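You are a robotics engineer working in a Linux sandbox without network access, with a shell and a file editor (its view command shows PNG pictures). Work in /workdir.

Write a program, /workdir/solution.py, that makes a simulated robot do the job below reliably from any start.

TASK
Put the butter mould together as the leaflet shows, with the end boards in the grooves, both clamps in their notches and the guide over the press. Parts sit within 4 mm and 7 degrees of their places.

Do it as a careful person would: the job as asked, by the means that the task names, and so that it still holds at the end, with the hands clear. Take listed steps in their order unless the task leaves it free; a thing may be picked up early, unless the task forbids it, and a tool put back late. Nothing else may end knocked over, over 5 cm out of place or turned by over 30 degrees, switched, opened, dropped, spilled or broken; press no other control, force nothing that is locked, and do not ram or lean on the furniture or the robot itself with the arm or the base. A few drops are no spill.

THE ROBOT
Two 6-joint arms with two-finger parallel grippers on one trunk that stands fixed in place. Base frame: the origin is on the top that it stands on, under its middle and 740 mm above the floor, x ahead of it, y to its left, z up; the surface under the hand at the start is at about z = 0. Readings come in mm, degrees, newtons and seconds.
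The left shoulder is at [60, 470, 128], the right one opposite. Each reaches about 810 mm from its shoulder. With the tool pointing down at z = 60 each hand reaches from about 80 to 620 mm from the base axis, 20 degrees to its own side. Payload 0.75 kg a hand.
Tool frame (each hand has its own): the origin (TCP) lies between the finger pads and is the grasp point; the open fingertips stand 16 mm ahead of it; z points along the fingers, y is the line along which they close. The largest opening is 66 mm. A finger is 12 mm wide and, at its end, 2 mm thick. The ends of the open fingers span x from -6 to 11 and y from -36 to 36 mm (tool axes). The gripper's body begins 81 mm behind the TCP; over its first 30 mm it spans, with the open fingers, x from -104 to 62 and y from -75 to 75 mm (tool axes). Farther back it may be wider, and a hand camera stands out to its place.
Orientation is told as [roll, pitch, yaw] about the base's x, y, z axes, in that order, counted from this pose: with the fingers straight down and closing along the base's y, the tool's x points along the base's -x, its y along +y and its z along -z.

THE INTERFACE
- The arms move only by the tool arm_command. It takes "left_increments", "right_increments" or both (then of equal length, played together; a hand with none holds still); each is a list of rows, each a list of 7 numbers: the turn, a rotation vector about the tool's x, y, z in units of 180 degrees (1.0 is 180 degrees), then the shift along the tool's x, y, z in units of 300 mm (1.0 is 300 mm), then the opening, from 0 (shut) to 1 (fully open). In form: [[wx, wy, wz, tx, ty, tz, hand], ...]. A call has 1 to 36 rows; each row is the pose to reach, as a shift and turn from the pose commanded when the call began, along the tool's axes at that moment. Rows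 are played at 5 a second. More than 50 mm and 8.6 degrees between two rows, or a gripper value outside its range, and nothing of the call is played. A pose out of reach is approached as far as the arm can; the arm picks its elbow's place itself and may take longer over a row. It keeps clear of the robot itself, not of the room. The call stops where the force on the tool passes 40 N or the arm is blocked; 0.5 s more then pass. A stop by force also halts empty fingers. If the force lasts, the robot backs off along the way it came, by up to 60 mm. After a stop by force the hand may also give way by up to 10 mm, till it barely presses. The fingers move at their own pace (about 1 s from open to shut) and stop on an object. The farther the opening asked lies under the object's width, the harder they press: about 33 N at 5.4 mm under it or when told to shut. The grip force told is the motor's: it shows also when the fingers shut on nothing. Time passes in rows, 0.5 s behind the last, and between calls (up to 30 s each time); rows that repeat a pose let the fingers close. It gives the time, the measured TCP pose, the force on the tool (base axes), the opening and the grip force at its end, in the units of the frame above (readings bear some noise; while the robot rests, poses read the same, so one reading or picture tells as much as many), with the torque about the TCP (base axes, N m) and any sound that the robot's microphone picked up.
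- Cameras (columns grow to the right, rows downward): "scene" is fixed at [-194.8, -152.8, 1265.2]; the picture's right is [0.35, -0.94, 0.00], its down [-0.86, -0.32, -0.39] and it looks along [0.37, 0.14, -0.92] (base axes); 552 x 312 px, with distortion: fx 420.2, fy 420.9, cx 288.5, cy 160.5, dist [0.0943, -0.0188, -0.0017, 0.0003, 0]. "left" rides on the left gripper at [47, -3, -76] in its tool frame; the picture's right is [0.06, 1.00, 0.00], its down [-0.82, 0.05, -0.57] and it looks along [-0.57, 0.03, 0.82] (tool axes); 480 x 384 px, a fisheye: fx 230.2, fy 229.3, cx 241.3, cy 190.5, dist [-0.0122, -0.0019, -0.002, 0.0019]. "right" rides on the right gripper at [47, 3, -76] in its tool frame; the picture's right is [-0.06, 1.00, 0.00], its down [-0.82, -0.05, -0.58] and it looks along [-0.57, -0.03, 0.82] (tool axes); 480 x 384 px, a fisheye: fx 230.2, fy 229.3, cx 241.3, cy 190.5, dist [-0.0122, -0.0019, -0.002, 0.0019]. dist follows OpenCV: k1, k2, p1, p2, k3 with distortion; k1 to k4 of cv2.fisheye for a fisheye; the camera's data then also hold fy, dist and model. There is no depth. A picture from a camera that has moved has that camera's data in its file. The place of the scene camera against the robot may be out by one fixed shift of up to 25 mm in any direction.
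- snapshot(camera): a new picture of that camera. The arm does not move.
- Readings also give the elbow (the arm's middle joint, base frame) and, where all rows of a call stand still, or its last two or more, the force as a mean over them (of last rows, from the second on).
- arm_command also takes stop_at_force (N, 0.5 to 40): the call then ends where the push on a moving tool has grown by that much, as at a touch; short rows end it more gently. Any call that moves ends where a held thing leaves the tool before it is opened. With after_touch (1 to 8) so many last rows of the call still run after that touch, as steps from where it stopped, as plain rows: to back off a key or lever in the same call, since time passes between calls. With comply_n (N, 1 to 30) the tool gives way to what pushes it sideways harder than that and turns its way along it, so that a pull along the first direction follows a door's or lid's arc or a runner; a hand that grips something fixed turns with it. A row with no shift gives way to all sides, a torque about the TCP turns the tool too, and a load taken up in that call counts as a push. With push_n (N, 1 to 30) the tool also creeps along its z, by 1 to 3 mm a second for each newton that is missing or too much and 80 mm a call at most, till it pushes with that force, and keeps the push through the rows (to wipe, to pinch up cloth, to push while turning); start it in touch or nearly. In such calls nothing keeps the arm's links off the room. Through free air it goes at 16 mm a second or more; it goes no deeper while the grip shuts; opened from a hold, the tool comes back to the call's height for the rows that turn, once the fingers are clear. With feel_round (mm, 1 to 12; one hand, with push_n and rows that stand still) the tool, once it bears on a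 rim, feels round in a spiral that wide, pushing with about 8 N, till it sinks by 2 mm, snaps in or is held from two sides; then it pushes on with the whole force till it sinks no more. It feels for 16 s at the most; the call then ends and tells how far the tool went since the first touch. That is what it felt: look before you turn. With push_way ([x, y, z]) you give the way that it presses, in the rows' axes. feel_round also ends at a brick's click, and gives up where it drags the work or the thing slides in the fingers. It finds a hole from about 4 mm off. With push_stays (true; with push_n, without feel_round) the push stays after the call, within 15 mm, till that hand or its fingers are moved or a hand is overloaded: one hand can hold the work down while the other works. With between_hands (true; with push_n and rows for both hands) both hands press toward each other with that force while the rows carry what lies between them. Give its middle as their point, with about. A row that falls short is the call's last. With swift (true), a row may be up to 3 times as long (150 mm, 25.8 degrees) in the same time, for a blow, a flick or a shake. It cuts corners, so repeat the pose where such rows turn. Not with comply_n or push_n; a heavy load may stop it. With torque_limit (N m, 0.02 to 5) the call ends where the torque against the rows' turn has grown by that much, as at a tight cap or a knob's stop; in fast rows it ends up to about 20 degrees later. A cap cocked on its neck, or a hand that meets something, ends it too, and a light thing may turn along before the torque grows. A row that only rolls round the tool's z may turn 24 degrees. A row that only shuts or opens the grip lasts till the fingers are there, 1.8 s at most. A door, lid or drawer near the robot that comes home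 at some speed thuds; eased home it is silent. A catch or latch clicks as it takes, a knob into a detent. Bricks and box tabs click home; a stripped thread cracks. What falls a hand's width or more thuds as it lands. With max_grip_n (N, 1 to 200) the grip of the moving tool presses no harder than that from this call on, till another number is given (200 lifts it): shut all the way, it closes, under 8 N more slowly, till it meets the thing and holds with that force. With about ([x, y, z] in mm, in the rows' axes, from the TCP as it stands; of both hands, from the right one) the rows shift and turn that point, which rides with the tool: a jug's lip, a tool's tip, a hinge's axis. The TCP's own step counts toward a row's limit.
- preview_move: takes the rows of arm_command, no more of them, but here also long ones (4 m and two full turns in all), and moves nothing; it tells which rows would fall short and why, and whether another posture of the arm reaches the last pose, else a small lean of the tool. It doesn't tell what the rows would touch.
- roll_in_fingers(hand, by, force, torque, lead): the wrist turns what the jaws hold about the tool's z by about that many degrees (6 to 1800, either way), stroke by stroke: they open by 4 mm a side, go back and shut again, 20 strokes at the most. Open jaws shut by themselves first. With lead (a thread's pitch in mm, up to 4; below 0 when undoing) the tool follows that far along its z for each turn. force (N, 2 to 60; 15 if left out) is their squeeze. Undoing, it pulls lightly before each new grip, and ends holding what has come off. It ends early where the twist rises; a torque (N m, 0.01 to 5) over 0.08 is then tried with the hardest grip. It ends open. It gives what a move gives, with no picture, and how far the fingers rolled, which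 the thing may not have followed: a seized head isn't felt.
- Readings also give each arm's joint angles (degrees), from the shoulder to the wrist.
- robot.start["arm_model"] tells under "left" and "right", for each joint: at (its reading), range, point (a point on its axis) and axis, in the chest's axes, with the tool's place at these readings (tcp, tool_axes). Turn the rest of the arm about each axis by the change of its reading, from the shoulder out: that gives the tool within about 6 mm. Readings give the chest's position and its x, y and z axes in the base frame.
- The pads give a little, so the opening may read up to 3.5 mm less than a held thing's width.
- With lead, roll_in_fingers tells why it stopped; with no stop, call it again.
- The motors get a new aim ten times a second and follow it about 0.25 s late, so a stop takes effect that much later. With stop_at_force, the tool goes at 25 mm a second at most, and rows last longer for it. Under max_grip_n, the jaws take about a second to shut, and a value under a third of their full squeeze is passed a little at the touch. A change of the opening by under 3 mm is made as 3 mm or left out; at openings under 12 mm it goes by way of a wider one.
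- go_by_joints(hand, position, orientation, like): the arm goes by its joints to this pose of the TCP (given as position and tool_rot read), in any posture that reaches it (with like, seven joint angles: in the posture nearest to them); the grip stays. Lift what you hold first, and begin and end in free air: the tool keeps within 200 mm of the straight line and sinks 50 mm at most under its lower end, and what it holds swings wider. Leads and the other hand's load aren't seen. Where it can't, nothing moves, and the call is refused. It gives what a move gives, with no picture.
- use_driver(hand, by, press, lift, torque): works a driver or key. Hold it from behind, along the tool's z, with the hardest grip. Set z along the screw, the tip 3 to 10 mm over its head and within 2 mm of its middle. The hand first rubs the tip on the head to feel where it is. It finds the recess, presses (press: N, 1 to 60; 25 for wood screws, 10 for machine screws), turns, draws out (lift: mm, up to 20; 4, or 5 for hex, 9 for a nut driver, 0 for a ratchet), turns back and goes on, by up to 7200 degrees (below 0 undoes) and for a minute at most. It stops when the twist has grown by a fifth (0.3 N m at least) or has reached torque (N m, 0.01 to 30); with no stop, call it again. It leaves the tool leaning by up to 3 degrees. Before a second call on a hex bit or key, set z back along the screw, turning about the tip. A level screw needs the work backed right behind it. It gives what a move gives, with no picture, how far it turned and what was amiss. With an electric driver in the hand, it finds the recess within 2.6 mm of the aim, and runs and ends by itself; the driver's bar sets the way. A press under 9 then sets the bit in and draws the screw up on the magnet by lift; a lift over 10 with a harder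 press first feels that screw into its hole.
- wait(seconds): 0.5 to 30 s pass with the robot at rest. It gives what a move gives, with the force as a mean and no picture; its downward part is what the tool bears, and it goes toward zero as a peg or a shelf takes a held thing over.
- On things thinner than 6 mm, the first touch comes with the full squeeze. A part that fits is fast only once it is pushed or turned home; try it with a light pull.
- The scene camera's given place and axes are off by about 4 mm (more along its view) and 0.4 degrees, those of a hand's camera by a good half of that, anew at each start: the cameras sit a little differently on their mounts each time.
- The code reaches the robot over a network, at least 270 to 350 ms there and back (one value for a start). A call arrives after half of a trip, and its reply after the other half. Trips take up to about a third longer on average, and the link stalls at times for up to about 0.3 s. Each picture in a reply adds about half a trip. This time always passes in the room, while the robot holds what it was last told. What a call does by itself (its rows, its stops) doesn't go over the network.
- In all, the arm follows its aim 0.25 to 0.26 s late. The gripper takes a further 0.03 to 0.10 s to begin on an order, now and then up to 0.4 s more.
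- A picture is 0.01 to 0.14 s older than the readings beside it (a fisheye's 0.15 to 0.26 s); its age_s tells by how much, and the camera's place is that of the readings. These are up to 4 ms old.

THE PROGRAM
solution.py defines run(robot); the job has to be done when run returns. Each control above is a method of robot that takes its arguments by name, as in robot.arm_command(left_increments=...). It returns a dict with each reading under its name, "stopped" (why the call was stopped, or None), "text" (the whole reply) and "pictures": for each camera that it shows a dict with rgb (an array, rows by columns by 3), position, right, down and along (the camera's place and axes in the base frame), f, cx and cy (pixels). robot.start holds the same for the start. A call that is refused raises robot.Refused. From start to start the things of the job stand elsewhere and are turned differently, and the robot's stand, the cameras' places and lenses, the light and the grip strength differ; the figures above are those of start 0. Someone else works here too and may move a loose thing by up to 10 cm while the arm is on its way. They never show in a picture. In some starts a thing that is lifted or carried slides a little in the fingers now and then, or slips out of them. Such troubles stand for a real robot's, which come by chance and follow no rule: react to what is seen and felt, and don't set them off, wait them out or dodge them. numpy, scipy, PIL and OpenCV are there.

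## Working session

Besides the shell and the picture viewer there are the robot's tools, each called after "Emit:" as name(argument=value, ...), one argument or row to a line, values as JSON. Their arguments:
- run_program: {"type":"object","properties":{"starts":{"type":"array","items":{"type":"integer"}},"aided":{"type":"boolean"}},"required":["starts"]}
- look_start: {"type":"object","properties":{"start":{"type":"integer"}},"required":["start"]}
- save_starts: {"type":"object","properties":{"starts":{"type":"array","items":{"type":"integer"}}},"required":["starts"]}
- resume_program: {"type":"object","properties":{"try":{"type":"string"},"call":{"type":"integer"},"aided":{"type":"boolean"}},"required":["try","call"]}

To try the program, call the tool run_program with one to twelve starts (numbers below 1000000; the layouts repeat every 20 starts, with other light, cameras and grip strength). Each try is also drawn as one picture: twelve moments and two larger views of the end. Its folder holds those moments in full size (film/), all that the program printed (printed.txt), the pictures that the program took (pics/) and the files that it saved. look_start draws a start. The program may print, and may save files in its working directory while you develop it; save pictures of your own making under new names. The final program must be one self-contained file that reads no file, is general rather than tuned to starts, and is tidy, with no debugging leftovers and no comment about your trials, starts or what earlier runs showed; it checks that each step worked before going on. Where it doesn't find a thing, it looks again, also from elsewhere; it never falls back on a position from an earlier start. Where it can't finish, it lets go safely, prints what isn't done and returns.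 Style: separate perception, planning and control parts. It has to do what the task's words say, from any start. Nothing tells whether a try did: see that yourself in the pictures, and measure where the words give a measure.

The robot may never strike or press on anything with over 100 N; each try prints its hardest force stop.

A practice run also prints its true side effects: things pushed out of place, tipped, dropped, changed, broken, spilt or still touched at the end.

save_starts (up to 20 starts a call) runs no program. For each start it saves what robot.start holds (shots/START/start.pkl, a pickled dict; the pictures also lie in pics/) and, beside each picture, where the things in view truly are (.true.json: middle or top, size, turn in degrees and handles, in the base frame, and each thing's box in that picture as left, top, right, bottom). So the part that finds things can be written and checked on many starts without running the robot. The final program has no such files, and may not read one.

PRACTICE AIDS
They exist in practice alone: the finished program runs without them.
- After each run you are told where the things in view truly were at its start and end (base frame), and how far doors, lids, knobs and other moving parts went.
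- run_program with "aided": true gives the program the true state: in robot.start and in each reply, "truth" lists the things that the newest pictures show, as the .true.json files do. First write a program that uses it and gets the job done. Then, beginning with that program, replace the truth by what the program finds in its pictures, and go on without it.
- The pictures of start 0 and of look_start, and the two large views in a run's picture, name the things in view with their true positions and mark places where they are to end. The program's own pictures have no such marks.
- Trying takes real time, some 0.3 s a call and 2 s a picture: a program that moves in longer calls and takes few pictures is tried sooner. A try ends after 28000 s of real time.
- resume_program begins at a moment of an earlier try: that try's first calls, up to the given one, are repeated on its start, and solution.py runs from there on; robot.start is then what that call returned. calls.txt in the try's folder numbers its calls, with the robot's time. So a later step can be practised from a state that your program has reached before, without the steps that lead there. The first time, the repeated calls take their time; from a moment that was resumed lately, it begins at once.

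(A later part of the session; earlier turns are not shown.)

```bash
cd /workdir && cat src/p0*.py src/p1*.py src/p2*.py
```

```text
"""Assemble the butter mould: sides, end boards, clamps, press and guide, in the leaflet's order.

The program has four parts: geometry (frames, the arms, the shapes of the things), perception
(fitting those shapes to pictures), control (moving the soft arms exactly) and planning (the job).
Lengths are in mm, angles in degrees unless a name says otherwise, poses are 4 x 4 matrices.
"""
import itertools
import math
from collections import Counter
from dataclasses import dataclass

import cv2
import numpy as np
from scipy.linalg import block_diag
from scipy.optimize import linprog
from scipy.spatial import ConvexHull
from scipy.spatial.transform import Rotation


# ======================================================================================
# Geometry: frames
# ======================================================================================

def turn(axis, degrees):
    """Pose that turns about 'x', 'y' or 'z'."""
    first, second = {"x": (1, 2), "y": (2, 0), "z": (0, 1)}[axis]
    result = np.eye(4)
    result[first, first] = result[second, second] = math.cos(math.radians(degrees))
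    result[second, first] = math.sin(math.radians(degrees))
    result[first, second] = -result[second, first]
    return result


def shift(x=0.0, y=0.0, z=0.0):
    return pose((x, y, z))


def pose(position=(0.0, 0.0, 0.0), rotation=None):
    result = np.eye(4)
    result[:3, 3] = position
    if rotation is not None:
        result[:3, :3] = rotation
    return result


def inverse(frame):
    return pose(-frame[:3, :3].T @ frame[:3, 3], frame[:3, :3].T)


def apply(frame, points):
    return np.asarray(points, float) @ frame[:3, :3].T + frame[:3, 3]


def unit(vectors):
    return vectors / (np.linalg.norm(vectors, axis=-1, keepdims=True) + 1e-12)


def wrap(degrees, period=360.0):
    return (degrees + period / 2) % period - period / 2


def heading(frame):
    """Direction of the frame's x axis seen from above."""
    return float(np.degrees(np.arctan2(frame[1, 0], frame[0, 0])))


def lean(frame):
    """Angle between the frame's z axis and the vertical."""
    return float(np.degrees(np.arccos(np.clip(frame[2, 2], -1.0, 1.0))))


def motion(twist):
    """Pose that shifts by twist[:3] and turns by the rotation vector twist[3:] (radians)."""
    return pose(twist[:3], cv2.Rodrigues(np.array(twist[3:], float))[0])


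def nudged(frame, twist, pivot=None):
    """The frame shifted by twist[:3] and turned by twist[3:] (radians) about a pivot."""
    pivot = frame[:3, 3] if pivot is None else pivot
    rotation = motion(twist)[:3, :3]
    return pose(pivot + twist[:3] + rotation @ (frame[:3, 3] - pivot), rotation @ frame[:3, :3])


def twist_between(start, end):
    """The twist that nudges start into end."""
    rotation = Rotation.from_matrix(end[:3, :3] @ start[:3, :3].T).as_rotvec()
    return np.concatenate([end[:3, 3] - start[:3, 3], rotation])


def between(start, end, count):
    """Evenly spaced poses after start, up to end."""
    twist = twist_between(start, end)
    return [nudged(start, twist * k / count) for k in range(1, count + 1)]


def distance(start, end):
    """(mm, degrees) between two poses."""
    twist = twist_between(start, end)
    return float(np.linalg.norm(twist[:3])), float(np.degrees(np.linalg.norm(twist[3:])))


def spread(mm, degrees, frame=np.eye(4)):
    """Covariance of a twist from its standard deviations (one value, or three along a frame's axes)."""
    sizes = np.concatenate([np.broadcast_to(mm, 3), np.radians(np.broadcast_to(degrees, 3))])
    root = np.kron(np.eye(2), frame[:3, :3]) * sizes
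    return root @ root.T


def lever(arm):
    """Turns a twist about a point into the same twist about a point that far from it."""
    link = np.eye(6)
    link[:3, 3:] = np.cross(np.eye(3), arm).T
    return link


# ======================================================================================
# Geometry: shapes made of convex pieces
# ======================================================================================

COLOURS = {"wood": (225, 180, 122), "pale": (225, 208, 160), "dark": (80, 45, 20),
           "groove": (95, 45, 16), "slot": (125, 88, 45), "print": (160, 104, 42),
           "rack": (170, 125, 70), "felt": (52, 84, 66), "table": (196, 182, 168),
           "finger": (25, 25, 30), "unknown": (196, 182, 168)}
MATERIALS = list(COLOURS)


def box(x, y, z, material):
    return np.array([(a, b, c) for a in x for b in y for c in z], float), material


def prism(outline, axis, span, material):
    """A convex outline drawn out along an axis (0, 1 or 2)."""
    return np.array([np.insert(np.array(p, float), axis, s) for p in outline for s in span]), material


def round_piece(rings, material, facets=20):
    """A convex turned piece from (radius, height) pairs."""
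    angles = np.arange(facets) * 2 * np.pi / facets
    return np.array([(r * np.cos(a), r * np.sin(a), z) for r, z in rings for a in angles]), material


def mirrored(pieces, axis):
    flip = np.where(np.arange(3) == axis, -1.0, 1.0)
    return pieces + [(corners * flip, material) for corners, material in pieces]


def placed(pieces, frame):
    return [(apply(frame, corners), material) for corners, material in pieces]


class Shape:
    """A union of convex pieces, with points along every edge that may show in a picture."""

    def __init__(self, pieces, spacing=2.0):
        planes, edges = [], []
        for corners, _ in pieces:
            hull = ConvexHull(corners)
            planes.append(hull.equations[np.unique(hull.equations.round(4) + 0.0, axis=0, return_index=True)[1]])
            edges += self._edges(hull)
        counts = [len(p) for p in planes]
        self.planes = np.vstack(planes)
        self.first_plane = np.concatenate([[0], np.cumsum(counts)[:-1]])
        self.piece_of_plane = np.repeat(np.arange(len(pieces)), counts)
        self.material = np.array([MATERIALS.index(m) for _, m in pieces])
        self.corners = np.vstack([c for c, _ in pieces])
        self.low, self.high = self.corners.min(0), self.corners.max(0)
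        self.middle = (self.low + self.high) / 2
        self._sample(edges, spacing)
        self.skin = self._skin(pieces)

    @staticmethod
    def _skin(pieces, spacing=8.0):
        """Points all over the pieces' faces, about one in each cube of that size, and their corners."""
        points = []
        for corners, _ in pieces:
            for triangle in corners[ConvexHull(corners).simplices]:
                count = int(np.ptp(triangle, axis=0).max() / spacing * 1.5) + 1
                shares = [(i, j, count - i - j) for i in range(count + 1) for j in range(count + 1 - i)]
                points.append(np.array(shares) / count @ triangle)
        points = np.vstack(points)
        corners = np.vstack([c for c, _ in pieces])
        return np.vstack([points[np.unique(np.round(points / spacing), axis=0, return_index=True)[1]],
                          corners[ConvexHull(corners).vertices]])

    @staticmethod
    def _edges(hull):
        found = []
        for facet, neighbours in enumerate(hull.neighbors):
            for k, other in enumerate(neighbours):
                normals = hull.equations[[facet, other], :3]
                if other > facet and normals[0] @ normals[1] < 0.9999:
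                    found.append((hull.points[np.delete(hull.simplices[facet], k)], normals))
        return found

    def _sample(self, edges, spacing):
        points, tangents, normals, numbers = [], [], [], []
        for number, ((start, end), pair) in enumerate(edges):
            count = int(round(np.linalg.norm(end - start) / spacing))
            for fraction in (np.arange(count) + 0.5) / max(count, 1):
                points.append(start + fraction * (end - start))
                tangents.append(unit(end - start))
                normals.append(pair)
                numbers.append(number)
        points, tangents, normals = np.array(points), np.array(tangents), np.array(normals)
        across = np.cross(tangents, normals[:, 0])
        angles = (np.arange(12) + 0.5) * np.pi / 6
        ring = np.array([self._material_at(points + 0.4 * (np.cos(a) * normals[:, 0] + np.sin(a) * across))
                         for a in angles]).T
        solid = (ring >= 0).sum(1)
        mixed = ring.max(1) != np.where(ring >= 0, ring, 99).min(1)
        curved = np.einsum("ij,ij->i", normals[:, 0], normals[:, 1]) > 0.85
        keep = np.flatnonzero((solid < 12) & ((solid != 6) | mixed | curved))
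        keep = keep[np.random.default_rng(0).permutation(len(keep))]
        self.points, self.tangents, self.normals = points[keep], tangents[keep], normals[keep]
        self.curved, self.edge, self.spacing = curved[keep], np.array(numbers)[keep], spacing

    def _material_at(self, points):
        inside = np.maximum.reduceat(points @ self.planes[:, :3].T + self.planes[:, 3], self.first_plane, axis=1) < 0
        last = inside.shape[1] - 1 - inside[:, ::-1].argmax(1)
        return np.where(inside.any(1), self.material[last], -1)

    def gap(self, points, enough=30.0):
        """The least distance of the points (own frame) from the shape, below zero inside it."""
        points = points[((points > self.low - enough) & (points < self.high + enough)).all(1)]
        if not len(points):
            return enough
        outside = self.planes[:, :3] @ points.T + self.planes[:, 3:]
        return min(float(np.maximum.reduceat(outside, self.first_plane).min()), enough)

    def cast(self, origin, rays):
        """For rays from a point (own frame): distance to the first hit, its normal and material."""
        depth = np.full(len(rays), np.inf)
        normal, material = np.zeros((len(rays), 3)), np.zeros(len(rays), int)
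        bounds = (np.array([self.low, self.high])[:, None] - origin) / np.where(rays == 0, 1e-12, rays)
        near = np.flatnonzero(np.maximum(bounds.min(0).max(1), 0) <= bounds.max(0).min(1))
        if len(near):
            slope = (self.planes[:, :3] @ rays[near].T).astype(np.float32)
            slope[slope == 0] = 1e-12
            reach = -(self.planes[:, :3] @ origin + self.planes[:, 3]).astype(np.float32)[:, None] / slope
            entries = np.where(slope < 0, reach, -np.inf)
            enter = np.maximum.reduceat(entries, self.first_plane)
            leave = np.minimum.reduceat(np.where(slope > 0, reach, np.inf), self.first_plane)
            enter[(enter > leave) | (enter < 0)] = np.inf
            piece = enter.argmin(0)
            plane = np.where(self.piece_of_plane[:, None] == piece, entries, -np.inf).argmax(0)
            depth[near], normal[near], material[near] = enter.min(0), self.planes[plane, :3], self.material[piece]
        return depth, normal, material

# ======================================================================================
# Geometry: the mould's parts (origin under the middle, x along the length) and the mat
# ======================================================================================

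MAT_HALF, MAT_TOP = np.array([155.0, 270.0]), 11.0
LEAFLET_X = 215.0                                  # the leaflet stands beyond this, in the mat's frame
BASE_TOP, SLOT_FLOOR, SLOT_Y = 24.0, 15.0, 42.0
SIDE_TOP, NOTCH_FLOOR, GROOVE_X, NOTCH_X = 74.0, 66.0, 60.0, 77.0
CLAMP_LEG, GUIDE_LEG = 20.0, 12.0
FOOT = 1.5                                         # bevelled lower edges show this much higher

SIDE_RACKS = [shift(-55, 165, MAT_TOP) @ turn("z", 180), shift(-55, 240, MAT_TOP)]
END_RACKS = [shift(-100, -170, MAT_TOP), shift(-100, -235, MAT_TOP)]

# The parts' places in the base's frame, in the leaflet's order.
SEATS = {"side -y": shift(0, -SLOT_Y, SLOT_FLOOR),
         "side +y": shift(0, SLOT_Y, SLOT_FLOOR) @ turn("z", 180),
         "end -x": shift(-GROOVE_X, 0, BASE_TOP) @ turn("z", 90),
         "end +x": shift(GROOVE_X, 0, BASE_TOP) @ turn("z", 90),
         "clamp -x": shift(-NOTCH_X, 0, SLOT_FLOOR + NOTCH_FLOOR - CLAMP_LEG) @ turn("z", 90),
         "clamp +x": shift(NOTCH_X, 0, SLOT_FLOOR + NOTCH_FLOOR - CLAMP_LEG) @ turn("z", 90),
         "press": shift(0, 0, BASE_TOP),
         "guide": shift(0, 0, SLOT_FLOOR + SIDE_TOP - GUIDE_LEG) @ turn("z", 90)}


def mat_pieces():
    x, y = MAT_HALF
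    pieces = [box((-x, x), (-y, y), (0, MAT_TOP - 1), "rack"),
              box((0.5 - x, x - 0.5), (0.5 - y, y - 0.5), (MAT_TOP - 1, MAT_TOP), "felt")]
    for rack in SIDE_RACKS:
        pieces += placed(mirrored([box((-50, 50), (7.5, 15.5), (0, 12), "rack")], 1), rack)
    for rack in END_RACKS:
        pieces += placed(mirrored([box((-25, 25), (5.5, 13.5), (0, 12), "rack")], 1), rack)
    return pieces


def base_pieces():
    end, inner, outer, lip = 90.6, SLOT_Y - 7.5, SLOT_Y + 7.5, BASE_TOP - 1.5
    length, deep, paint = (-end, end), (SLOT_FLOOR, lip), (BASE_TOP - 1, BASE_TOP + 0.02)
    bed = [(side * y, z) for side in (-1, 1) for y, z in ((inner, SLOT_FLOOR), (inner, lip), (inner - 1.5, BASE_TOP))]
    border = [(outer, SLOT_FLOOR), (outer, lip), (outer + 1.5, BASE_TOP), (68, BASE_TOP), (68, SLOT_FLOOR)]
    pieces = [box((-108, 108), (-68, 68), (FOOT, SLOT_FLOOR), "wood"), prism(bed, 0, length, "wood")]
    pieces += mirrored([box((end, 108), (-68, 68), (SLOT_FLOOR, BASE_TOP), "wood")], 0)
    rim = prism(border, 0, length, "wood")
    shadow = [box(length, (inner, outer), (SLOT_FLOOR - 1, SLOT_FLOOR + 0.02), "slot"),
              box(length, (inner - 1, inner + 0.02), deep, "slot"),
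              box(length, (outer - 0.02, outer + 1), deep, "slot")]
    shadow += mirrored([box((end - 0.02, end + 1), (inner, outer), (SLOT_FLOOR, BASE_TOP - 0.02), "slot")], 0)
    pieces += mirrored([rim, *shadow, box((-45, 45), (26, 27.3), paint, "print")], 1)
    pieces += mirrored([box((46, 47.3), (-25, 25), paint, "print")], 0)
    petal = [prism([(4, 0), (13, 3.4), (21.5, 0), (13, -3.4)], 2, paint, "print")]
    for angle in range(0, 360, 45):
        pieces += placed(petal, turn("z", angle))
    return pieces


def side_pieces():
    """The grooves are in the face toward +y."""
    thick, high = (-7, 7), (FOOT, SIDE_TOP)
    groove, notch = (GROOVE_X - 5.5, GROOVE_X + 5.5), (NOTCH_X - 7.5, NOTCH_X + 7.5)
    half = [box(groove, (-7, 2.5), high, "wood"), box(groove, (2, 2.52), (FOOT + 0.02, SIDE_TOP - 0.02), "groove"),
            box((groove[1], notch[0]), thick, high, "wood"), box(notch, thick, (FOOT, NOTCH_FLOOR), "wood"),
            box((notch[1], 90), thick, high, "wood")]
    return [box((-groove[0], groove[0]), thick, high, "wood")] + mirrored(half, 0)


def end_pieces():
    return [box((-39, 39), (-5, 5), (FOOT, 65), "pale")]


def clamp_pieces():
    leg = prism([(49.5, CLAMP_LEG), (63, CLAMP_LEG), (63, 0), (52.5, 0), (49.5, 5)], 1, (-7, 7), "dark")
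    return [box((-63, 63), (-7, 7), (CLAMP_LEG, 38), "dark")] + mirrored([leg], 0)


def press_pieces():
    return [box((-54, 54), (-34, 34), (FOOT, 12), "wood"), round_piece([(14, 12), (9.5, 22)], "wood"),
            round_piece([(9.5, 22), (9.5, 68)], "wood"),
            round_piece([(9.5, 66), (14, 72), (14, 94), (9, 99), (3, 100)], "wood")]


def guide_pieces():
    high, c, s = (GUIDE_LEG, 28), math.cos(math.radians(15)), math.sin(math.radians(15))
    sector = [prism([(15.5, 0), (24, 0), (24 * c, 24 * s), (15.5 * c, 15.5 * s)], 2, high, "pale")]
    ring = [piece for angle in range(0, 360, 15) for piece in placed(sector, turn("z", angle))]
    leg = prism([(50, GUIDE_LEG), (62, GUIDE_LEG), (62, 0), (53, 0), (50, 4)], 1, (-11, 11), "pale")
    return ring + mirrored([box((20, 62), (-11, 11), high, "pale"), leg], 0)


SHAPES = {"mat": Shape(mat_pieces(), 4.0), "base": Shape(base_pieces()), "side": Shape(side_pieces()),
          "end": Shape(end_pieces()), "clamp": Shape(clamp_pieces()), "press": Shape(press_pieces()),
          "guide": Shape(guide_pieces())}
RACKS = Shape(mat_pieces()[2:], 50.0)
NAMES = ["mat", "base", "side 1", "side 2", "end 1", "end 2", "clamp 1", "clamp 2", "press", "guide"]


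def kind_of(name):
    return name.split()[0]


def half_turns(kind):
    """The turns that leave a part looking the same."""
    return [np.eye(4)] if kind == "side" else [np.eye(4), turn("z", 180)]


def resting_poses(kind):
    """The ways a thing may stand or lie on z = 0, with its middle over the origin; the upright one first."""
    shape, poses = SHAPES[kind], [np.eye(4)]
    tipped = {"side": (("x", 90), ("x", -90)), "end": (("x", 90), ("y", 90)), "clamp": (("x", 90), ("x", 180)),
              "press": (("x", 104), ("y", 116)), "guide": (("x", 43), ("x", 90), ("x", 180))}
    for rotation in (turn(*way) for way in tipped.get(kind, ())):
        poses.append(shift(*-apply(rotation, shape.middle)[:2], -apply(rotation, shape.corners)[:, 2].min()) @ rotation)
    return poses


# ======================================================================================
# Geometry: the arms (six joints, from the shoulder to the wrist) and their grippers
# ======================================================================================

SIDES = {"left": -1.0, "right": 1.0}
DOWN = turn("y", 180)                              # the tool's pose at zero roll, pitch and yaw
ELBOW_OFFSET, UPPER_ARM, FOREARM, HAND = 59.5, 300.0, 300.0, 199.8
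FULL_OPENING, FINGERTIP = 66.0, 16.0
LENS = np.array([47.0, 0.0, -76.0])                # about where a hand's camera is in the tool's frame


def shoulder(side):
    return np.array([60.0, -470.0 * SIDES[side], 128.0])


def tool_pose(side, joints):
    sign, q = SIDES[side], joints
    return (pose(shoulder(side)) @ turn("z", sign * q[0]) @ turn("y", q[1]) @ shift(ELBOW_OFFSET, 0, UPPER_ARM)
            @ turn("y", q[2]) @ shift(z=FOREARM) @ turn("z", sign * q[3]) @ turn("y", q[4])
            @ turn("z", sign * q[5]) @ shift(z=HAND))


def joint_angles(side, tool):
    """The joints for a tool pose, elbow up; out of reach they give the stretched arm."""
    sign, upper = SIDES[side], math.hypot(ELBOW_OFFSET, UPPER_ARM)
    wrist = tool[:3, 3] - HAND * tool[:3, 2] - shoulder(side)
    swing = math.degrees(math.atan2(wrist[1], wrist[0]))
    bend = math.acos(max(-1.0, min(1.0, (wrist @ wrist - upper ** 2 - FOREARM ** 2) / (2 * upper * FOREARM))))
    offset = math.atan2(ELBOW_OFFSET, UPPER_ARM)
    raised = (math.atan2(math.hypot(wrist[0], wrist[1]), wrist[2]) - offset
              - math.atan2(FOREARM * math.sin(bend), upper + FOREARM * math.cos(bend)))
    rest = (turn("z", swing) @ turn("y", math.degrees(raised + bend + offset)))[:3, :3].T @ tool[:3, :3]
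    return np.degrees([sign * math.radians(swing), raised, bend + offset, sign * math.atan2(rest[1, 2], rest[0, 2]),
                       math.acos(max(-1.0, min(1.0, rest[2, 2]))), sign * math.atan2(rest[2, 1], -rest[2, 0])])


def arm_hulls(side, joints):
    """Sets of points whose convex hulls together cover an arm."""
    top, tool = shoulder(side), tool_pose(side, joints)
    elbow = apply(pose(top) @ turn("z", SIDES[side] * joints[0]) @ turn("y", joints[1]), (ELBOW_OFFSET, 0, UPPER_ARM))
    line = [top * (1, 1, 0), top, elbow, *apply(tool, [(0, 0, -HAND), (0, 0, -45)])]
    ball = unit(np.array(list(itertools.product((-1.0, 0.0, 1.0), repeat=3))))
    return [centre + radius * ball for start, end, radius in zip(line, line[1:], (85, 52, 48, 68))
            for centre in np.linspace(start, end, 7)]


def slack(joints):
    """How far the joints are from the limits that the program keeps to; below zero beyond them."""
    low, high = np.array([-40, -80, 20, -130, 12, -170]), np.array([110, 68, 150, 130, 123, 170])
    return float(min((joints - low).min(), (high - joints).min()))


FINGER_PIECES = [(np.array([(x, y, FINGERTIP) for x in (-1, 8.5) for y in (-0.4, 1.6)]
                           + [(x, y, -46) for x in (-22.8, 22.5) for y in (5.5, 22.5)]), "finger"),
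                 box((-27, 28), (5.5, 24), (-81, -46), "finger")]
SHAPES["fingers"] = Shape(mirrored(placed(FINGER_PIECES[:1], shift(y=FULL_OPENING / 2)), 1), 1.0)
FINGER = Shape(FINGER_PIECES, 20.0)
PALM = Shape([box((-64, 64), (-77, 77), (-150, -81), "dark"), box((-120, -64), (-30, 30), (-150, -81), "dark")], 50.0)


def finger_points(opening, points=FINGER.skin):
    """Points of both fingers in the tool's frame."""
    one = points + (0, opening / 2, 0)
    return one, one * (1, -1, 1)
```

```bash
cd /workdir && cat src/p3*.py src/p4*.py
```

```text
# ======================================================================================
# Perception: cameras and the fit of shapes to the edges in a picture
# ======================================================================================

GAMMA = 2.2
WORK_AREA = np.array([(70.0, -470.0), (600.0, 470.0)])
MAT_AREA = np.array([(180.0, -160.0), (470.0, 160.0)])         # where the mat's middle is looked for
FELT, TABLE, UNKNOWN = map(MATERIALS.index, ("felt", "table", "unknown"))


def tones(rgb):
    """Log brightness and two log colour ratios: their steps don't depend on the light."""
    log = np.log(np.maximum(np.asarray(rgb, np.float32), 0) + 8.0)
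    return np.stack([log @ np.float32([0.35, 0.5, 0.15]), log[..., 0] - log[..., 1], log[..., 1] - log[..., 2]], -1)


PALETTE = tones(list(COLOURS.values()))


class Camera:
    """A picture with its lens and the pose that it is believed to have been taken from."""

    def __init__(self, name, picture):
        self.name = name
        self.light = cv2.GaussianBlur((np.asarray(picture["rgb"], np.float32) / 255) ** GAMMA, (0, 0), 0.6)
        self.rgb = 255 * self.light ** (1 / GAMMA)
        self.focal = np.array([picture["f"], picture.get("fy", picture["f"])], float)
        self.centre = np.array([picture["cx"], picture["cy"]], float)
        self.lens = np.array(picture.get("dist", np.zeros(5)), float)
        self.fisheye = picture.get("model") == "fisheye"
        axes = np.array([picture["right"], picture["down"], picture["along"]], float).T
        self.told = pose(picture["position"], Rotation.from_matrix(axes).as_matrix())
        self.frame = self.told.copy()
        self.field = np.zeros(self.rgb.shape[:2], np.uint8)
        self.field[2:-2, 2:-2] = 1
        if self.fisheye:
            rows, columns = np.indices(self.field.shape)
            self.field[(np.hypot(columns - self.centre[0], rows - self.centre[1]) > 1.05 * self.focal[0])
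                       | (rows > self.centre[1] + 0.6 * self.focal[1])] = 0
        self.usable = self.field.copy()            # the part of the field that no finger covers
        self.jaws = (np.eye(4), 0.0)               # the camera's pose in the tool's frame, and the opening

    def hide(self, points, margin):
        """Leave out what a convex thing covers, and some pixels round it."""
        hull = cv2.convexHull(np.rint(self.project(points)).astype(np.int32))
        cv2.fillConvexPoly(self.usable, hull, 0)
        cv2.polylines(self.usable, [hull], True, 0, 2 * margin)

    def between_fingers(self, points):
        """Which of the points lie between the fingers' faces, where the camera always sees them."""
        lens, opening = self.jaws
        return np.abs(apply(lens @ inverse(self.frame), points)[:, 1]) < opening / 2 + 1.6

    def rays(self, pixels):
        """Directions in the room that pixels look along."""
        angles = np.linspace(0.0, 1.45 if self.fisheye else 0.9, 60)
        fan = apply(self.frame, 100 * np.stack([np.sin(angles), 0 * angles, np.cos(angles)], 1))
        offsets = (pixels - self.centre) / self.focal
        radii = (self.project(fan)[:, 0] - self.centre[0]) / self.focal[0]
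        angle = np.interp(np.linalg.norm(offsets, axis=1), radii, angles)
        return np.hstack([unit(offsets) * np.sin(angle)[:, None], np.cos(angle)[:, None]]) @ self.frame[:3, :3].T

    def project(self, points):
        local = apply(inverse(self.frame), points)
        k = self.lens
        if self.fisheye:
            radius = np.hypot(local[..., 0], local[..., 1]) + 1e-9
            angle = np.minimum(np.arctan2(radius, local[..., 2]), 1.6)
            bent = angle * np.polyval([k[3], k[2], k[1], k[0], 1.0], angle ** 2)
            return self.centre + self.focal * local[..., :2] * (bent / radius)[..., None]
        x, y = np.moveaxis(np.clip(local[..., :2] / np.maximum(local[..., 2:], 1.0), -1.5, 1.5), -1, 0)
        square = x * x + y * y
        gain = np.polyval([k[4], k[1], k[0], 1.0], square)
        return self.centre + self.focal * np.stack([x * gain + 2 * k[2] * x * y + k[3] * (square + 2 * x * x),
                                                    y * gain + k[2] * (square + 2 * y * y) + 2 * k[3] * x * y], -1)

    def sample(self, pixels, image=None):
        """The amount of light (or an image's values) at pixels (rows by columns by 2)."""
        return cv2.remap(self.light if image is None else image, pixels.astype(np.float32), None,
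                         cv2.INTER_LINEAR if image is None else cv2.INTER_NEAREST)


class Body:
    """One of the things, somewhere in the room."""

    def __init__(self, name, frame):
        self.name, self.kind, self.frame = name, kind_of(name), frame
        self.shape = SHAPES[self.kind]

    @property
    def middle(self):
        return apply(self.frame, self.shape.middle)


def cast(bodies, origin, rays):
    """Distance, normal and material of what each ray meets first; the table lies behind it all."""
    depth = np.where(rays[:, 2] < -1e-6, -(origin[2] + 1.0) / np.minimum(rays[:, 2], -1e-6), 1e5)
    spots = (origin + depth[:, None] * rays)[:, :2]
    known = ((spots > WORK_AREA[0]) & (spots < WORK_AREA[1])).all(1)
    normals, material = np.tile((0.0, 0.0, 1.0), (len(rays), 1)), np.where(known, TABLE, UNKNOWN)
    for body in bodies:
        rotation = body.frame[:3, :3]
        hit, normal, stuff = body.shape.cast(apply(inverse(body.frame), origin), rays @ rotation)
        nearer = hit < depth
        depth[nearer], normals[nearer], material[nearer] = hit[nearer], normal[nearer] @ rotation.T, stuff[nearer]
    return depth, normals, material


def heights_under(bodies, points):
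    """The height of whatever shows at these points from straight above."""
    eye = np.array([*WORK_AREA.mean(0), 2e4])
    rays = unit(points.reshape(-1, 3) * (1, 1, 0) - eye)
    return np.maximum(eye[2] + cast(bodies, eye, rays)[0] * rays[:, 2], 0.0).reshape(points.shape[:-1])


class Outline:
    """The edge points of one body that should show in a picture, and the edges found beside them."""

    STEP = 0.5                                     # pixels between the samples across an edge
    READING = 25.0                                 # pixels of an edge that are worth one reading
    LEAST_WORTH = 1 / 12                           # neighbouring edge points share their errors
    ANY_EDGE = 0.2                                 # what a strong edge of an unexpected kind still counts
    CLUTTER = 0.25                                 # how well a point matches by chance
    CHANCE = np.array([0.30, 0.09, 0.13])          # how far a tone step may differ from the model's
    SHADOW = np.array([1.0, -0.15, -0.3])          # wood gets richer in colour as it gets darker

    def __init__(self, camera, body, scene, limit=420, held=False):
        self.body, self.field = body, camera.field if held else camera.usable
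        index = self._visible(camera, scene, limit, held)
        self._expect(camera, scene, index)
        self.count = len(self.points)

    def _visible(self, camera, scene, limit, held):
        """The numbers of the shape's edge points that the camera sees."""
        shape, frame, eye = self.body.shape, self.body.frame, camera.frame[:3, 3]
        facing = np.einsum("ijk,ik->ij", shape.normals, apply(inverse(frame), eye) - shape.points) > 0
        index = np.flatnonzero(facing.any(1) & ~(shape.curved & facing.all(1)))
        points = apply(frame, shape.points[index])
        pixels = camera.project(points)[None]
        keep = camera.sample(pixels, camera.usable)[0] > 0
        if held:
            keep |= camera.between_fingers(points) & (camera.sample(pixels, camera.field)[0] > 0)
        index, points = index[keep][:3 * limit], points[keep][:3 * limit]
        return index[cast(scene, eye, unit(points - eye))[0] > np.linalg.norm(points - eye, axis=1) - 0.6][:limit]

    def _expect(self, camera, scene, index):
        """Keep the points at which the tone should change; note by how much, and how surely."""
        shape, frame, eye = self.body.shape, self.body.frame, camera.frame[:3, 3]
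        points, tangents = apply(frame, shape.points[index]), shape.tangents[index] @ frame[:3, :3].T
        ranges = np.linalg.norm(points - eye, axis=1)
        sideways = np.cross(unit(points - eye), tangents)
        pixel = unit(sideways) * (ranges / camera.focal[0])[:, None]
        rays = unit(points + np.array([-1.8, -0.1, 0.1, 1.8])[:, None, None] * pixel - eye)
        hits = cast(scene, eye, rays.reshape(-1, 3))
        depth, normals, material = (each.reshape(4, len(points), *each.shape[1:]) for each in hits)
        spots = depth[..., None] * rays
        own, whole = (self._step(spots[pair], normals[pair], material[pair]) for pair in ([1, 2], [0, 3]))
        size, pixels = np.linalg.norm(whole / self.CHANCE, axis=1), camera.project(points)
        beside_finger = camera.sample(pixels[None], camera.usable)[0] == 0 if len(points) else np.zeros(0, bool)
        vague = (material[1:3] == UNKNOWN).any(0) | (beside_finger & (np.abs(depth[1] - depth[2]) > 5))
        keep = vague | ((size > 0.5) & (np.einsum("ij,ij->i", own, whole / self.CHANCE ** 2) > 0.5 * size ** 2))
        keep &= np.linalg.norm(sideways, axis=1) > 0.25
        span = spots[3] - spots[0]
        hollow = (np.einsum("ij,ij->i", span, normals[0]) > 0.05) & (np.einsum("ij,ij->i", span, normals[3]) < -0.05)
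        hollow &= np.linalg.norm(span, axis=1) < 12 * np.linalg.norm(pixel, axis=1) + 2
        self.points, self.pixels, self.step, self.vague = points[keep], pixels[keep], whole[keep], vague[keep]
        self.stray = np.where(vague, 0.2, np.where(hollow, 0.5, np.clip(0.3 / np.maximum(size, 0.1), 0.04, 0.5)))[keep]
        along = (camera.project(self.points + 0.1 * tangents[keep]) - self.pixels) / 0.1
        edge, pitch = shape.edge[index[keep]], np.linalg.norm(along, axis=1) * shape.spacing / self.READING
        self.worth = np.maximum(np.minimum(pitch, np.sqrt(pitch / np.bincount(edge)[edge])), self.LEAST_WORTH)
        self.along = unit(along)
        self.across = self.along[:, ::-1] * [1.0, -1.0]
        side = camera.project(self.points + pixel[keep]) - self.pixels
        self.across *= np.sign(np.einsum("ij,ij->i", self.across, side))[:, None]
        moved = camera.project(self.points + 0.1 * np.eye(3)[:, None]) - self.pixels
        self.gain = np.einsum("kij,ij->ik", moved, self.across) / 0.1

    def _step(self, spots, normals, material):
        """The step in tone between two surfaces: steep ones and those that lie deeper are darker."""
        deeper = np.minimum((spots[..., 2].max(0) - spots[..., 2]) / 15, 1.0)
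        light = np.log(0.74 + 0.26 * normals[..., 2]) - 0.22 * deeper
        tone = PALETTE[material] + light[..., None] * self.SHADOW
        return tone[1] - tone[0]

    def search(self, camera, reach):
        """Offsets and weights of the best edges across each point."""
        pad = 4
        half = int(reach / self.STEP) + pad
        offsets = np.arange(-half, half + 1) * self.STEP
        line = self.pixels[:, None] + offsets[None, :, None] * self.across[:, None]
        profile = np.mean([camera.sample(line + k * self.along[:, None]) for k in (-1.2, 0.0, 1.2)], axis=0)
        slope = np.linalg.norm(profile[:, 2:] - profile[:, :-2], axis=2)
        before, here, after = slope[:, pad - 2:-pad], slope[:, pad - 1:-pad + 1], slope[:, pad:-pad + 2]
        tone = tones(255 * profile ** (1 / GAMMA))
        seen = tone[:, 2 * pad:] - tone[:, :-2 * pad]
        size = ((seen / self.CHANCE) ** 2).sum(2)
        misfit = self._misfit(seen, self.step[:, None])
        alike = np.exp(-0.5 * misfit / (1.0 + 0.08 * size)) * size / (size + 0.35)
        alike = np.maximum(alike, self.ANY_EDGE * size / (size + 4.0))
        weight = np.where(self.vague[:, None], 0.6 * size / (size + 1.0), alike)
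        weight *= here / (here + 0.03 * profile[:, pad:-pad].mean(2) + 0.002)
        weight *= (here >= before) & (here > after) & (camera.sample(line[:, pad:-pad], self.field) > 0)
        exact = offsets[pad:-pad] + self.STEP * 0.5 * (after - before) / np.maximum(2 * here - before - after, 1e-6)
        best = np.argsort(-weight, axis=1)[:, :max(3, int(reach / 3))]
        self.weights = np.take_along_axis(weight, best, 1)
        self.offsets = np.where(self.weights > 0, np.take_along_axis(exact, best, 1), 0.0)

    def _misfit(self, seen, model):
        """How unlike the model's step a seen one is; it may be weaker or stronger."""
        size = ((model / self.CHANCE) ** 2).sum(2) + 1e-9
        scale = np.clip((seen * model / self.CHANCE ** 2).sum(2) / size, 0.45, 3.0)
        return (((seen - scale[..., None] * model) / self.CHANCE) ** 2).sum(2)

    def jacobian(self, pivot):
        """Pixels across each edge for a twist of the body about a pivot."""
        return np.hstack([self.gain, np.cross(self.points - pivot, self.gain)])

    def match(self, width=1.0):
        """How well each point lies on an edge of the right kind, from 0 to 1."""
        near = self.weights * np.exp(-0.5 * (self.offsets / width) ** 2)
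        return np.minimum(near.max(1) / 0.3, 1.0)


def agreement(camera, bodies, scene):
    """How much better than by chance the bodies' edges lie on those of the picture (a log likelihood)."""
    total = 0.0
    for outline in (Outline(camera, body, scene, 2000) for body in bodies):
        if outline.count:
            outline.search(camera, 3.0)
            total += outline.worth @ np.log(outline.match() * (1 - outline.stray) / Outline.CLUTTER + outline.stray)
    return total


class Fit:
    """Moves a camera and some bodies, within their joint covariance, till their edges fit the picture.

    The state is the camera's twist about a pivot, then each body's twist about its middle. Held bodies
    ride with the camera. Afterwards quality tells for each body what share of its edge points was
    found, and shown how many of them there are.
    """

    def __init__(self, camera, pivot, bodies, prior, scene, held=()):
        self.camera, self.pivot, self.bodies, self.scene, self.held = camera, pivot, bodies, scene, held
        self.information, self.covariance, self.state = np.linalg.inv(prior), prior, np.zeros(len(prior))
        self.starts = [camera.frame] + [body.frame for body in bodies]
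        self.grips = [inverse(camera.frame) @ body.frame for body in held]
        self.random = np.random.default_rng(1)
        if self._linearise():
            swing = np.sqrt(np.einsum("ij,jk,ik->i", self.jacobian, prior, self.jacobian))
            self._run(float(np.clip(3.0 * np.percentile(swing, 85), 3.0, 60.0)))
        else:
            self._seek(3.0)
        self.shown = {o.body.name: o.count for o in self.outlines}
        self.trust = {o.body.name: -np.log(o.stray) @ o.worth for o in self.outlines}
        self.found = {o.body.name: -np.log(o.stray) @ (o.worth * o.match()) if o.count else 0.0 for o in self.outlines}
        self.merit = self._score(np.zeros(len(prior)), 0.8) if len(self.jacobian) else 0.0

    def quality(self, *names):
        """The share of these bodies' edge points that were found, the plain ones counting more."""
        return sum(self.found[name] for name in names) / (sum(self.trust[name] for name in names) + 1e-6)

    def _run(self, reach):
        reaches = [reach / 2.3 ** k for k in range(4) if reach / 2.3 ** k > 4.0] + [3.0, 3.0]
        for reach in reaches:
            self._seek(reach)
            step = self._search(reach) if reach > 4 else np.zeros(len(self.state))
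            self._set(self.state + self._refine(step, (1.5, 1.0, 0.7) if reach > 4 else (1.0, 0.7, 0.5, 0.5)))
            if not self._linearise():
                break
        self._seek(3.0)

    def _set(self, state):
        self.state = state
        self.camera.frame = nudged(self.starts[0], state[:6], self.pivot)
        carried = self.camera.frame @ inverse(self.starts[0])
        for body, grip in zip(self.held, self.grips):
            body.frame = self.camera.frame @ grip
        for k, body in enumerate(self.bodies, 1):
            body.frame = nudged(self.starts[k], state[6 * k:6 * k + 6], apply(self.starts[k], body.shape.middle))
            if body in self.held:
                body.frame = carried @ body.frame

    def _linearise(self):
        self.outlines = [Outline(self.camera, body, self.scene, held=body in self.held) for body in self.bodies]
        blocks = []
        for k, outline in enumerate(self.outlines, 1):
            block = np.zeros((outline.count, len(self.state)))
            if outline.count:
                block[:, 6 * k:6 * k + 6] = outline.jacobian(outline.body.middle)
                if outline.body not in self.held:
                    block[:, :6] = -outline.jacobian(self.pivot + self.state[:3])
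            blocks.append(block)
        self.jacobian = np.vstack(blocks)
        return len(self.jacobian) >= 12

    def _seek(self, reach):
        seen = [outline for outline in self.outlines if outline.count]
        for outline in seen:
            outline.search(self.camera, reach)
        if seen:
            self.offsets, self.stray = np.vstack([o.offsets for o in seen]), np.concatenate([o.stray for o in seen])
            self.worth = np.concatenate([o.worth for o in seen])
            self.weights = np.vstack([o.weights for o in seen]) * (1 - self.stray[:, None]) / Outline.CLUTTER

    def _near(self, step, width):
        misses = self.offsets - (self.jacobian @ step)[:, None]
        return misses, self.weights * np.exp(-0.5 * (misses / width) ** 2)

    def _score(self, step, width):
        state = self.state + step
        edges = self.worth @ np.log(self._near(step, width)[1].max(1) + self.stray)
        return edges - 0.5 * state @ self.information @ state

    def _refine(self, step, widths):
        for width in widths:
            misses, near = self._near(step, width)
            share = near * (self.worth / (near.sum(1) + self.stray) / (0.45 * width) ** 2)[:, None]
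            normal = (self.jacobian.T * share.sum(1)) @ self.jacobian + self.information
            pull = self.jacobian.T @ (share * misses).sum(1) - self.information @ (self.state + step)
            step = step + np.linalg.solve(normal, pull)
        self.covariance = np.linalg.inv(normal)
        return step

    def _search(self, reach, draws=500, tries=6):
        """The best of many random steps, each drawn onto the nearest edges."""
        rows = self.random.permutation(len(self.jacobian))[:400]
        width = max(1.5, reach / 8)
        grid = np.arange(-int(reach) - 3, int(reach) + 4)
        near = self.weights[rows, :, None] * np.exp(-0.5 * ((self.offsets[rows, :, None] - grid) / width) ** 2)
        table = np.log1p(near.max(1) / self.stray[rows, None]) * self.worth[rows, None]
        table[:, [0, -1]] = 0.0
        within_reach = self.jacobian.T @ self.jacobian / len(self.jacobian) * 4 / reach ** 2
        limited = np.linalg.inv(self.information + within_reach)
        root = np.linalg.cholesky(limited)
        steps = np.zeros((1, len(self.state)))
        for size in (1.0, 0.5, 0.25):
            parents = steps[np.arange(draws) % len(steps)]
            steps = np.vstack([steps, parents + size * self.random.standard_normal(parents.shape) @ root.T])
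            columns = np.clip(np.rint(steps @ self.jacobian[rows].T).astype(int) - grid[0], 0, len(grid) - 1)
            steps = steps[np.argsort(-table[np.arange(len(rows)), columns].sum(1))[:25]]
        starts = [np.zeros(len(self.state))] + list(steps[::4][:tries])
        ends = [self._refine(step, (1.5 * width, width, width, 1.5, 1.0)) for step in starts]
        return max(ends, key=lambda step: self._score(step, 1.0))



# ======================================================================================
# Perception: what is believed about the things and about the errors of the arms and cameras
# ======================================================================================

class FixedMount:
    """The scene camera: its true pose is the told one, nudged by an unknown twist."""

    def __init__(self):
        self.doubt, self.errors = spread(11.0, 0.4), np.zeros(6)

    def camera(self, told, errors):
        return nudged(told, errors)

    def pivot(self, told):
        return told[:3, 3] + self.errors[:3]


class HandMount:
    """An arm with its camera: how their true poses follow from the joint readings.

    The errors are the joints' offsets and three twists: of the shoulder, of the hand on the wrist,
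    and a small remainder at the tool, which holds only near the posture where it was seen.
    """

    SHOULDER, WRIST, REMAINDER = slice(6, 12), slice(12, 18), slice(18, 24)
    REMAINDER_DOUBT = spread(0.6, 0.15)

    def __init__(self, side, lens):
        self.side, self.errors = side, np.zeros(24)
        self.lens = lens                           # the camera's pose in the tool's frame
        self.doubt = block_diag(np.diag(np.radians([1.3, 1.0, 1.0, 2.8, 2.2, 3.8]) ** 2),
                                spread(3.0, 0.35), spread(1.2, 0.25), self.REMAINDER_DOUBT)

    def _ends(self, errors):
        return (nudged(np.eye(4), errors[self.SHOULDER], shoulder(self.side)),
                motion(errors[self.WRIST] + errors[self.REMAINDER]))

    def tool(self, joints, errors=None):
        errors = self.errors if errors is None else errors
        first, last = self._ends(errors)
        return first @ tool_pose(self.side, joints + np.degrees(errors[:6])) @ last

    def joints(self, tool):
        """The readings at which the tool truly has this pose."""
        first, last = self._ends(self.errors)
        return joint_angles(self.side, inverse(first) @ tool @ inverse(last)) - np.degrees(self.errors[:6])

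    def camera(self, told, errors):
        """The camera's true pose for a told pose of the tool."""
        return self.tool(joint_angles(self.side, told), errors) @ self.lens

    def pivot(self, told):
        return self.tool(joint_angles(self.side, told))[:3, 3]


class Belief:
    """Places of the things and errors of the mounts, under one covariance (a Kalman filter)."""

    def __init__(self, mounts):
        self.mounts, self.bodies = mounts, {}
        self.held = {}                             # for a hand: (name, pose in its camera's frame)
        blocks = {**{name: mount.doubt for name, mount in mounts.items()}, **{name: np.eye(6) for name in NAMES}}
        self.doubt = block_diag(*blocks.values())
        ends = np.cumsum([len(block) for block in blocks.values()])
        self.rows = {name: np.arange(end - len(block), end) for (name, block), end in zip(blocks.items(), ends)}

    def __getitem__(self, name):
        return self.bodies[name]

    def others(self, *names):
        return [body for name, body in self.bodies.items() if name not in names]

    def save(self):
        return ({name: body.frame for name, body in self.bodies.items()},
                {name: mount.errors for name, mount in self.mounts.items()}, dict(self.held), self.doubt.copy())

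    def restore(self, saved):
        frames, errors, held, doubt = saved
        self.held = dict(held)
        self.bodies, self.doubt = {name: Body(name, frame) for name, frame in frames.items()}, doubt.copy()
        for name, mount in self.mounts.items():
            mount.errors = errors[name]

    def put(self, name, frame, doubt):
        """Begin anew with a thing's place."""
        rows = self.rows[name]
        self.bodies[name] = Body(name, frame)
        self.doubt[rows], self.doubt[:, rows] = 0.0, 0.0
        self.doubt[np.ix_(rows, rows)] = doubt

    def attach(self, name, frame, carrier, doubt, kept=0.0):
        """A thing sits in another one, within a doubt of this frame; keep only a share of what else is known of it."""
        rows, link = self.rows[name], np.eye(len(self.doubt))
        middle = pose(SHAPES[kind_of(name)].middle)
        twist = kept * twist_between(frame @ middle, self[name].frame @ middle) if kept else np.zeros(6)
        self.bodies[name] = Body(name, nudged(frame @ middle, twist) @ inverse(middle))
        link[rows] *= kept
        link[np.ix_(rows, self.rows[carrier])] = (1 - kept) * lever(self[name].middle - self[carrier].middle)
        self.doubt = link @ self.doubt @ link.T
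        self.loosen([name], (1 - kept ** 2) * doubt)

    def loosen(self, names, doubt):
        """Allow that these things have moved together, by a twist about the first one's middle."""
        link = np.zeros((len(self.doubt), 6))
        for name in names:
            link[self.rows[name]] = lever(self[name].middle - self[names[0]].middle)
        self.doubt += link @ doubt @ link.T

    def fade(self, side, kept):
        """Keep only a share of what is known about an arm's local remainder."""
        mount, scale = self.mounts[side], np.ones(len(self.doubt))
        rows = self.rows[side][mount.REMAINDER]
        scale[rows] = kept
        mount.errors = mount.errors * scale[self.rows[side]]
        self.doubt *= np.outer(scale, scale)
        self.doubt[np.ix_(rows, rows)] += (1 - kept ** 2) * mount.REMAINDER_DOUBT

    def unsettle(self, side, doubt):
        """Allow that an arm is farther from its believed pose than was thought."""
        rows = self.rows[side][self.mounts[side].REMAINDER]
        self.doubt[np.ix_(rows, rows)] += doubt

    def aim(self, camera):
        """Give the camera, and what its hand holds, the believed pose."""
        mount = self.mounts[camera.name]
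        camera.frame = mount.camera(camera.told, mount.errors)
        if camera.name in self.held:
            name, grip = self.held[camera.name]
            rows, axes = self.rows[name], np.kron(np.eye(2), (camera.frame @ grip @ inverse(self[name].frame))[:3, :3])
            self.doubt[rows] = axes @ self.doubt[rows]
            self.doubt[:, rows] = self.doubt[:, rows] @ axes.T
            self[name].frame = camera.frame @ grip

    def observe(self, camera, names):
        """Take in what a picture's edges tell about these things and the camera. Returns the fit."""
        mount, bodies = self.mounts[camera.name], [self[name] for name in names]
        self.aim(camera)
        start, pivot = camera.frame, mount.pivot(camera.told)
        link = np.zeros((6 + 6 * len(names), len(self.doubt)))
        for row, step in zip(self.rows[camera.name], 1e-4 * np.eye(len(mount.errors))):
            change = mount.camera(camera.told, mount.errors + step) @ inverse(start)
            link[:6, row] = 1e4 * np.concatenate([apply(change, pivot) - pivot, twist_between(np.eye(4), change)[3:]])
        for k, name in enumerate(names, 1):
            link[6 * k:6 * k + 6, self.rows[name]] = np.eye(6)
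        prior = link @ self.doubt @ link.T + block_diag(*[spread(0.02, 0.005)] * (1 + len(names)))
        held = [self[self.held[camera.name][0]]] if camera.name in self.held else []
        fit = Fit(camera, pivot, bodies, prior, self.others(), held)
        for body in held:
            self.held[camera.name] = (body.name, inverse(camera.frame) @ body.frame)
        gain = self.doubt @ link.T @ np.linalg.inv(prior)
        self.doubt -= gain @ (prior - fit.covariance) @ gain.T
        self.doubt = (self.doubt + self.doubt.T) / 2
        change = gain @ fit.state
        for body in self.others(*names):
            body.frame = nudged(body.frame, change[self.rows[body.name]], body.middle)
        for name, each in self.mounts.items():
            each.errors = each.errors + change[self.rows[name]]
        self._absorb(mount, camera, link[:6, self.rows[camera.name]], pivot)
        return fit

    @staticmethod
    def _absorb(mount, camera, link, pivot):
        """Large changes aren't quite linear: adjust the errors till they give the fitted camera pose."""
        for _ in range(2):
            rest = camera.frame @ inverse(mount.camera(camera.told, mount.errors))
            twist = np.concatenate([apply(rest, pivot) - pivot, twist_between(np.eye(4), rest)[3:]])
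            mount.errors = mount.errors + mount.doubt @ link.T @ np.linalg.solve(link @ mount.doubt @ link.T, twist)
```

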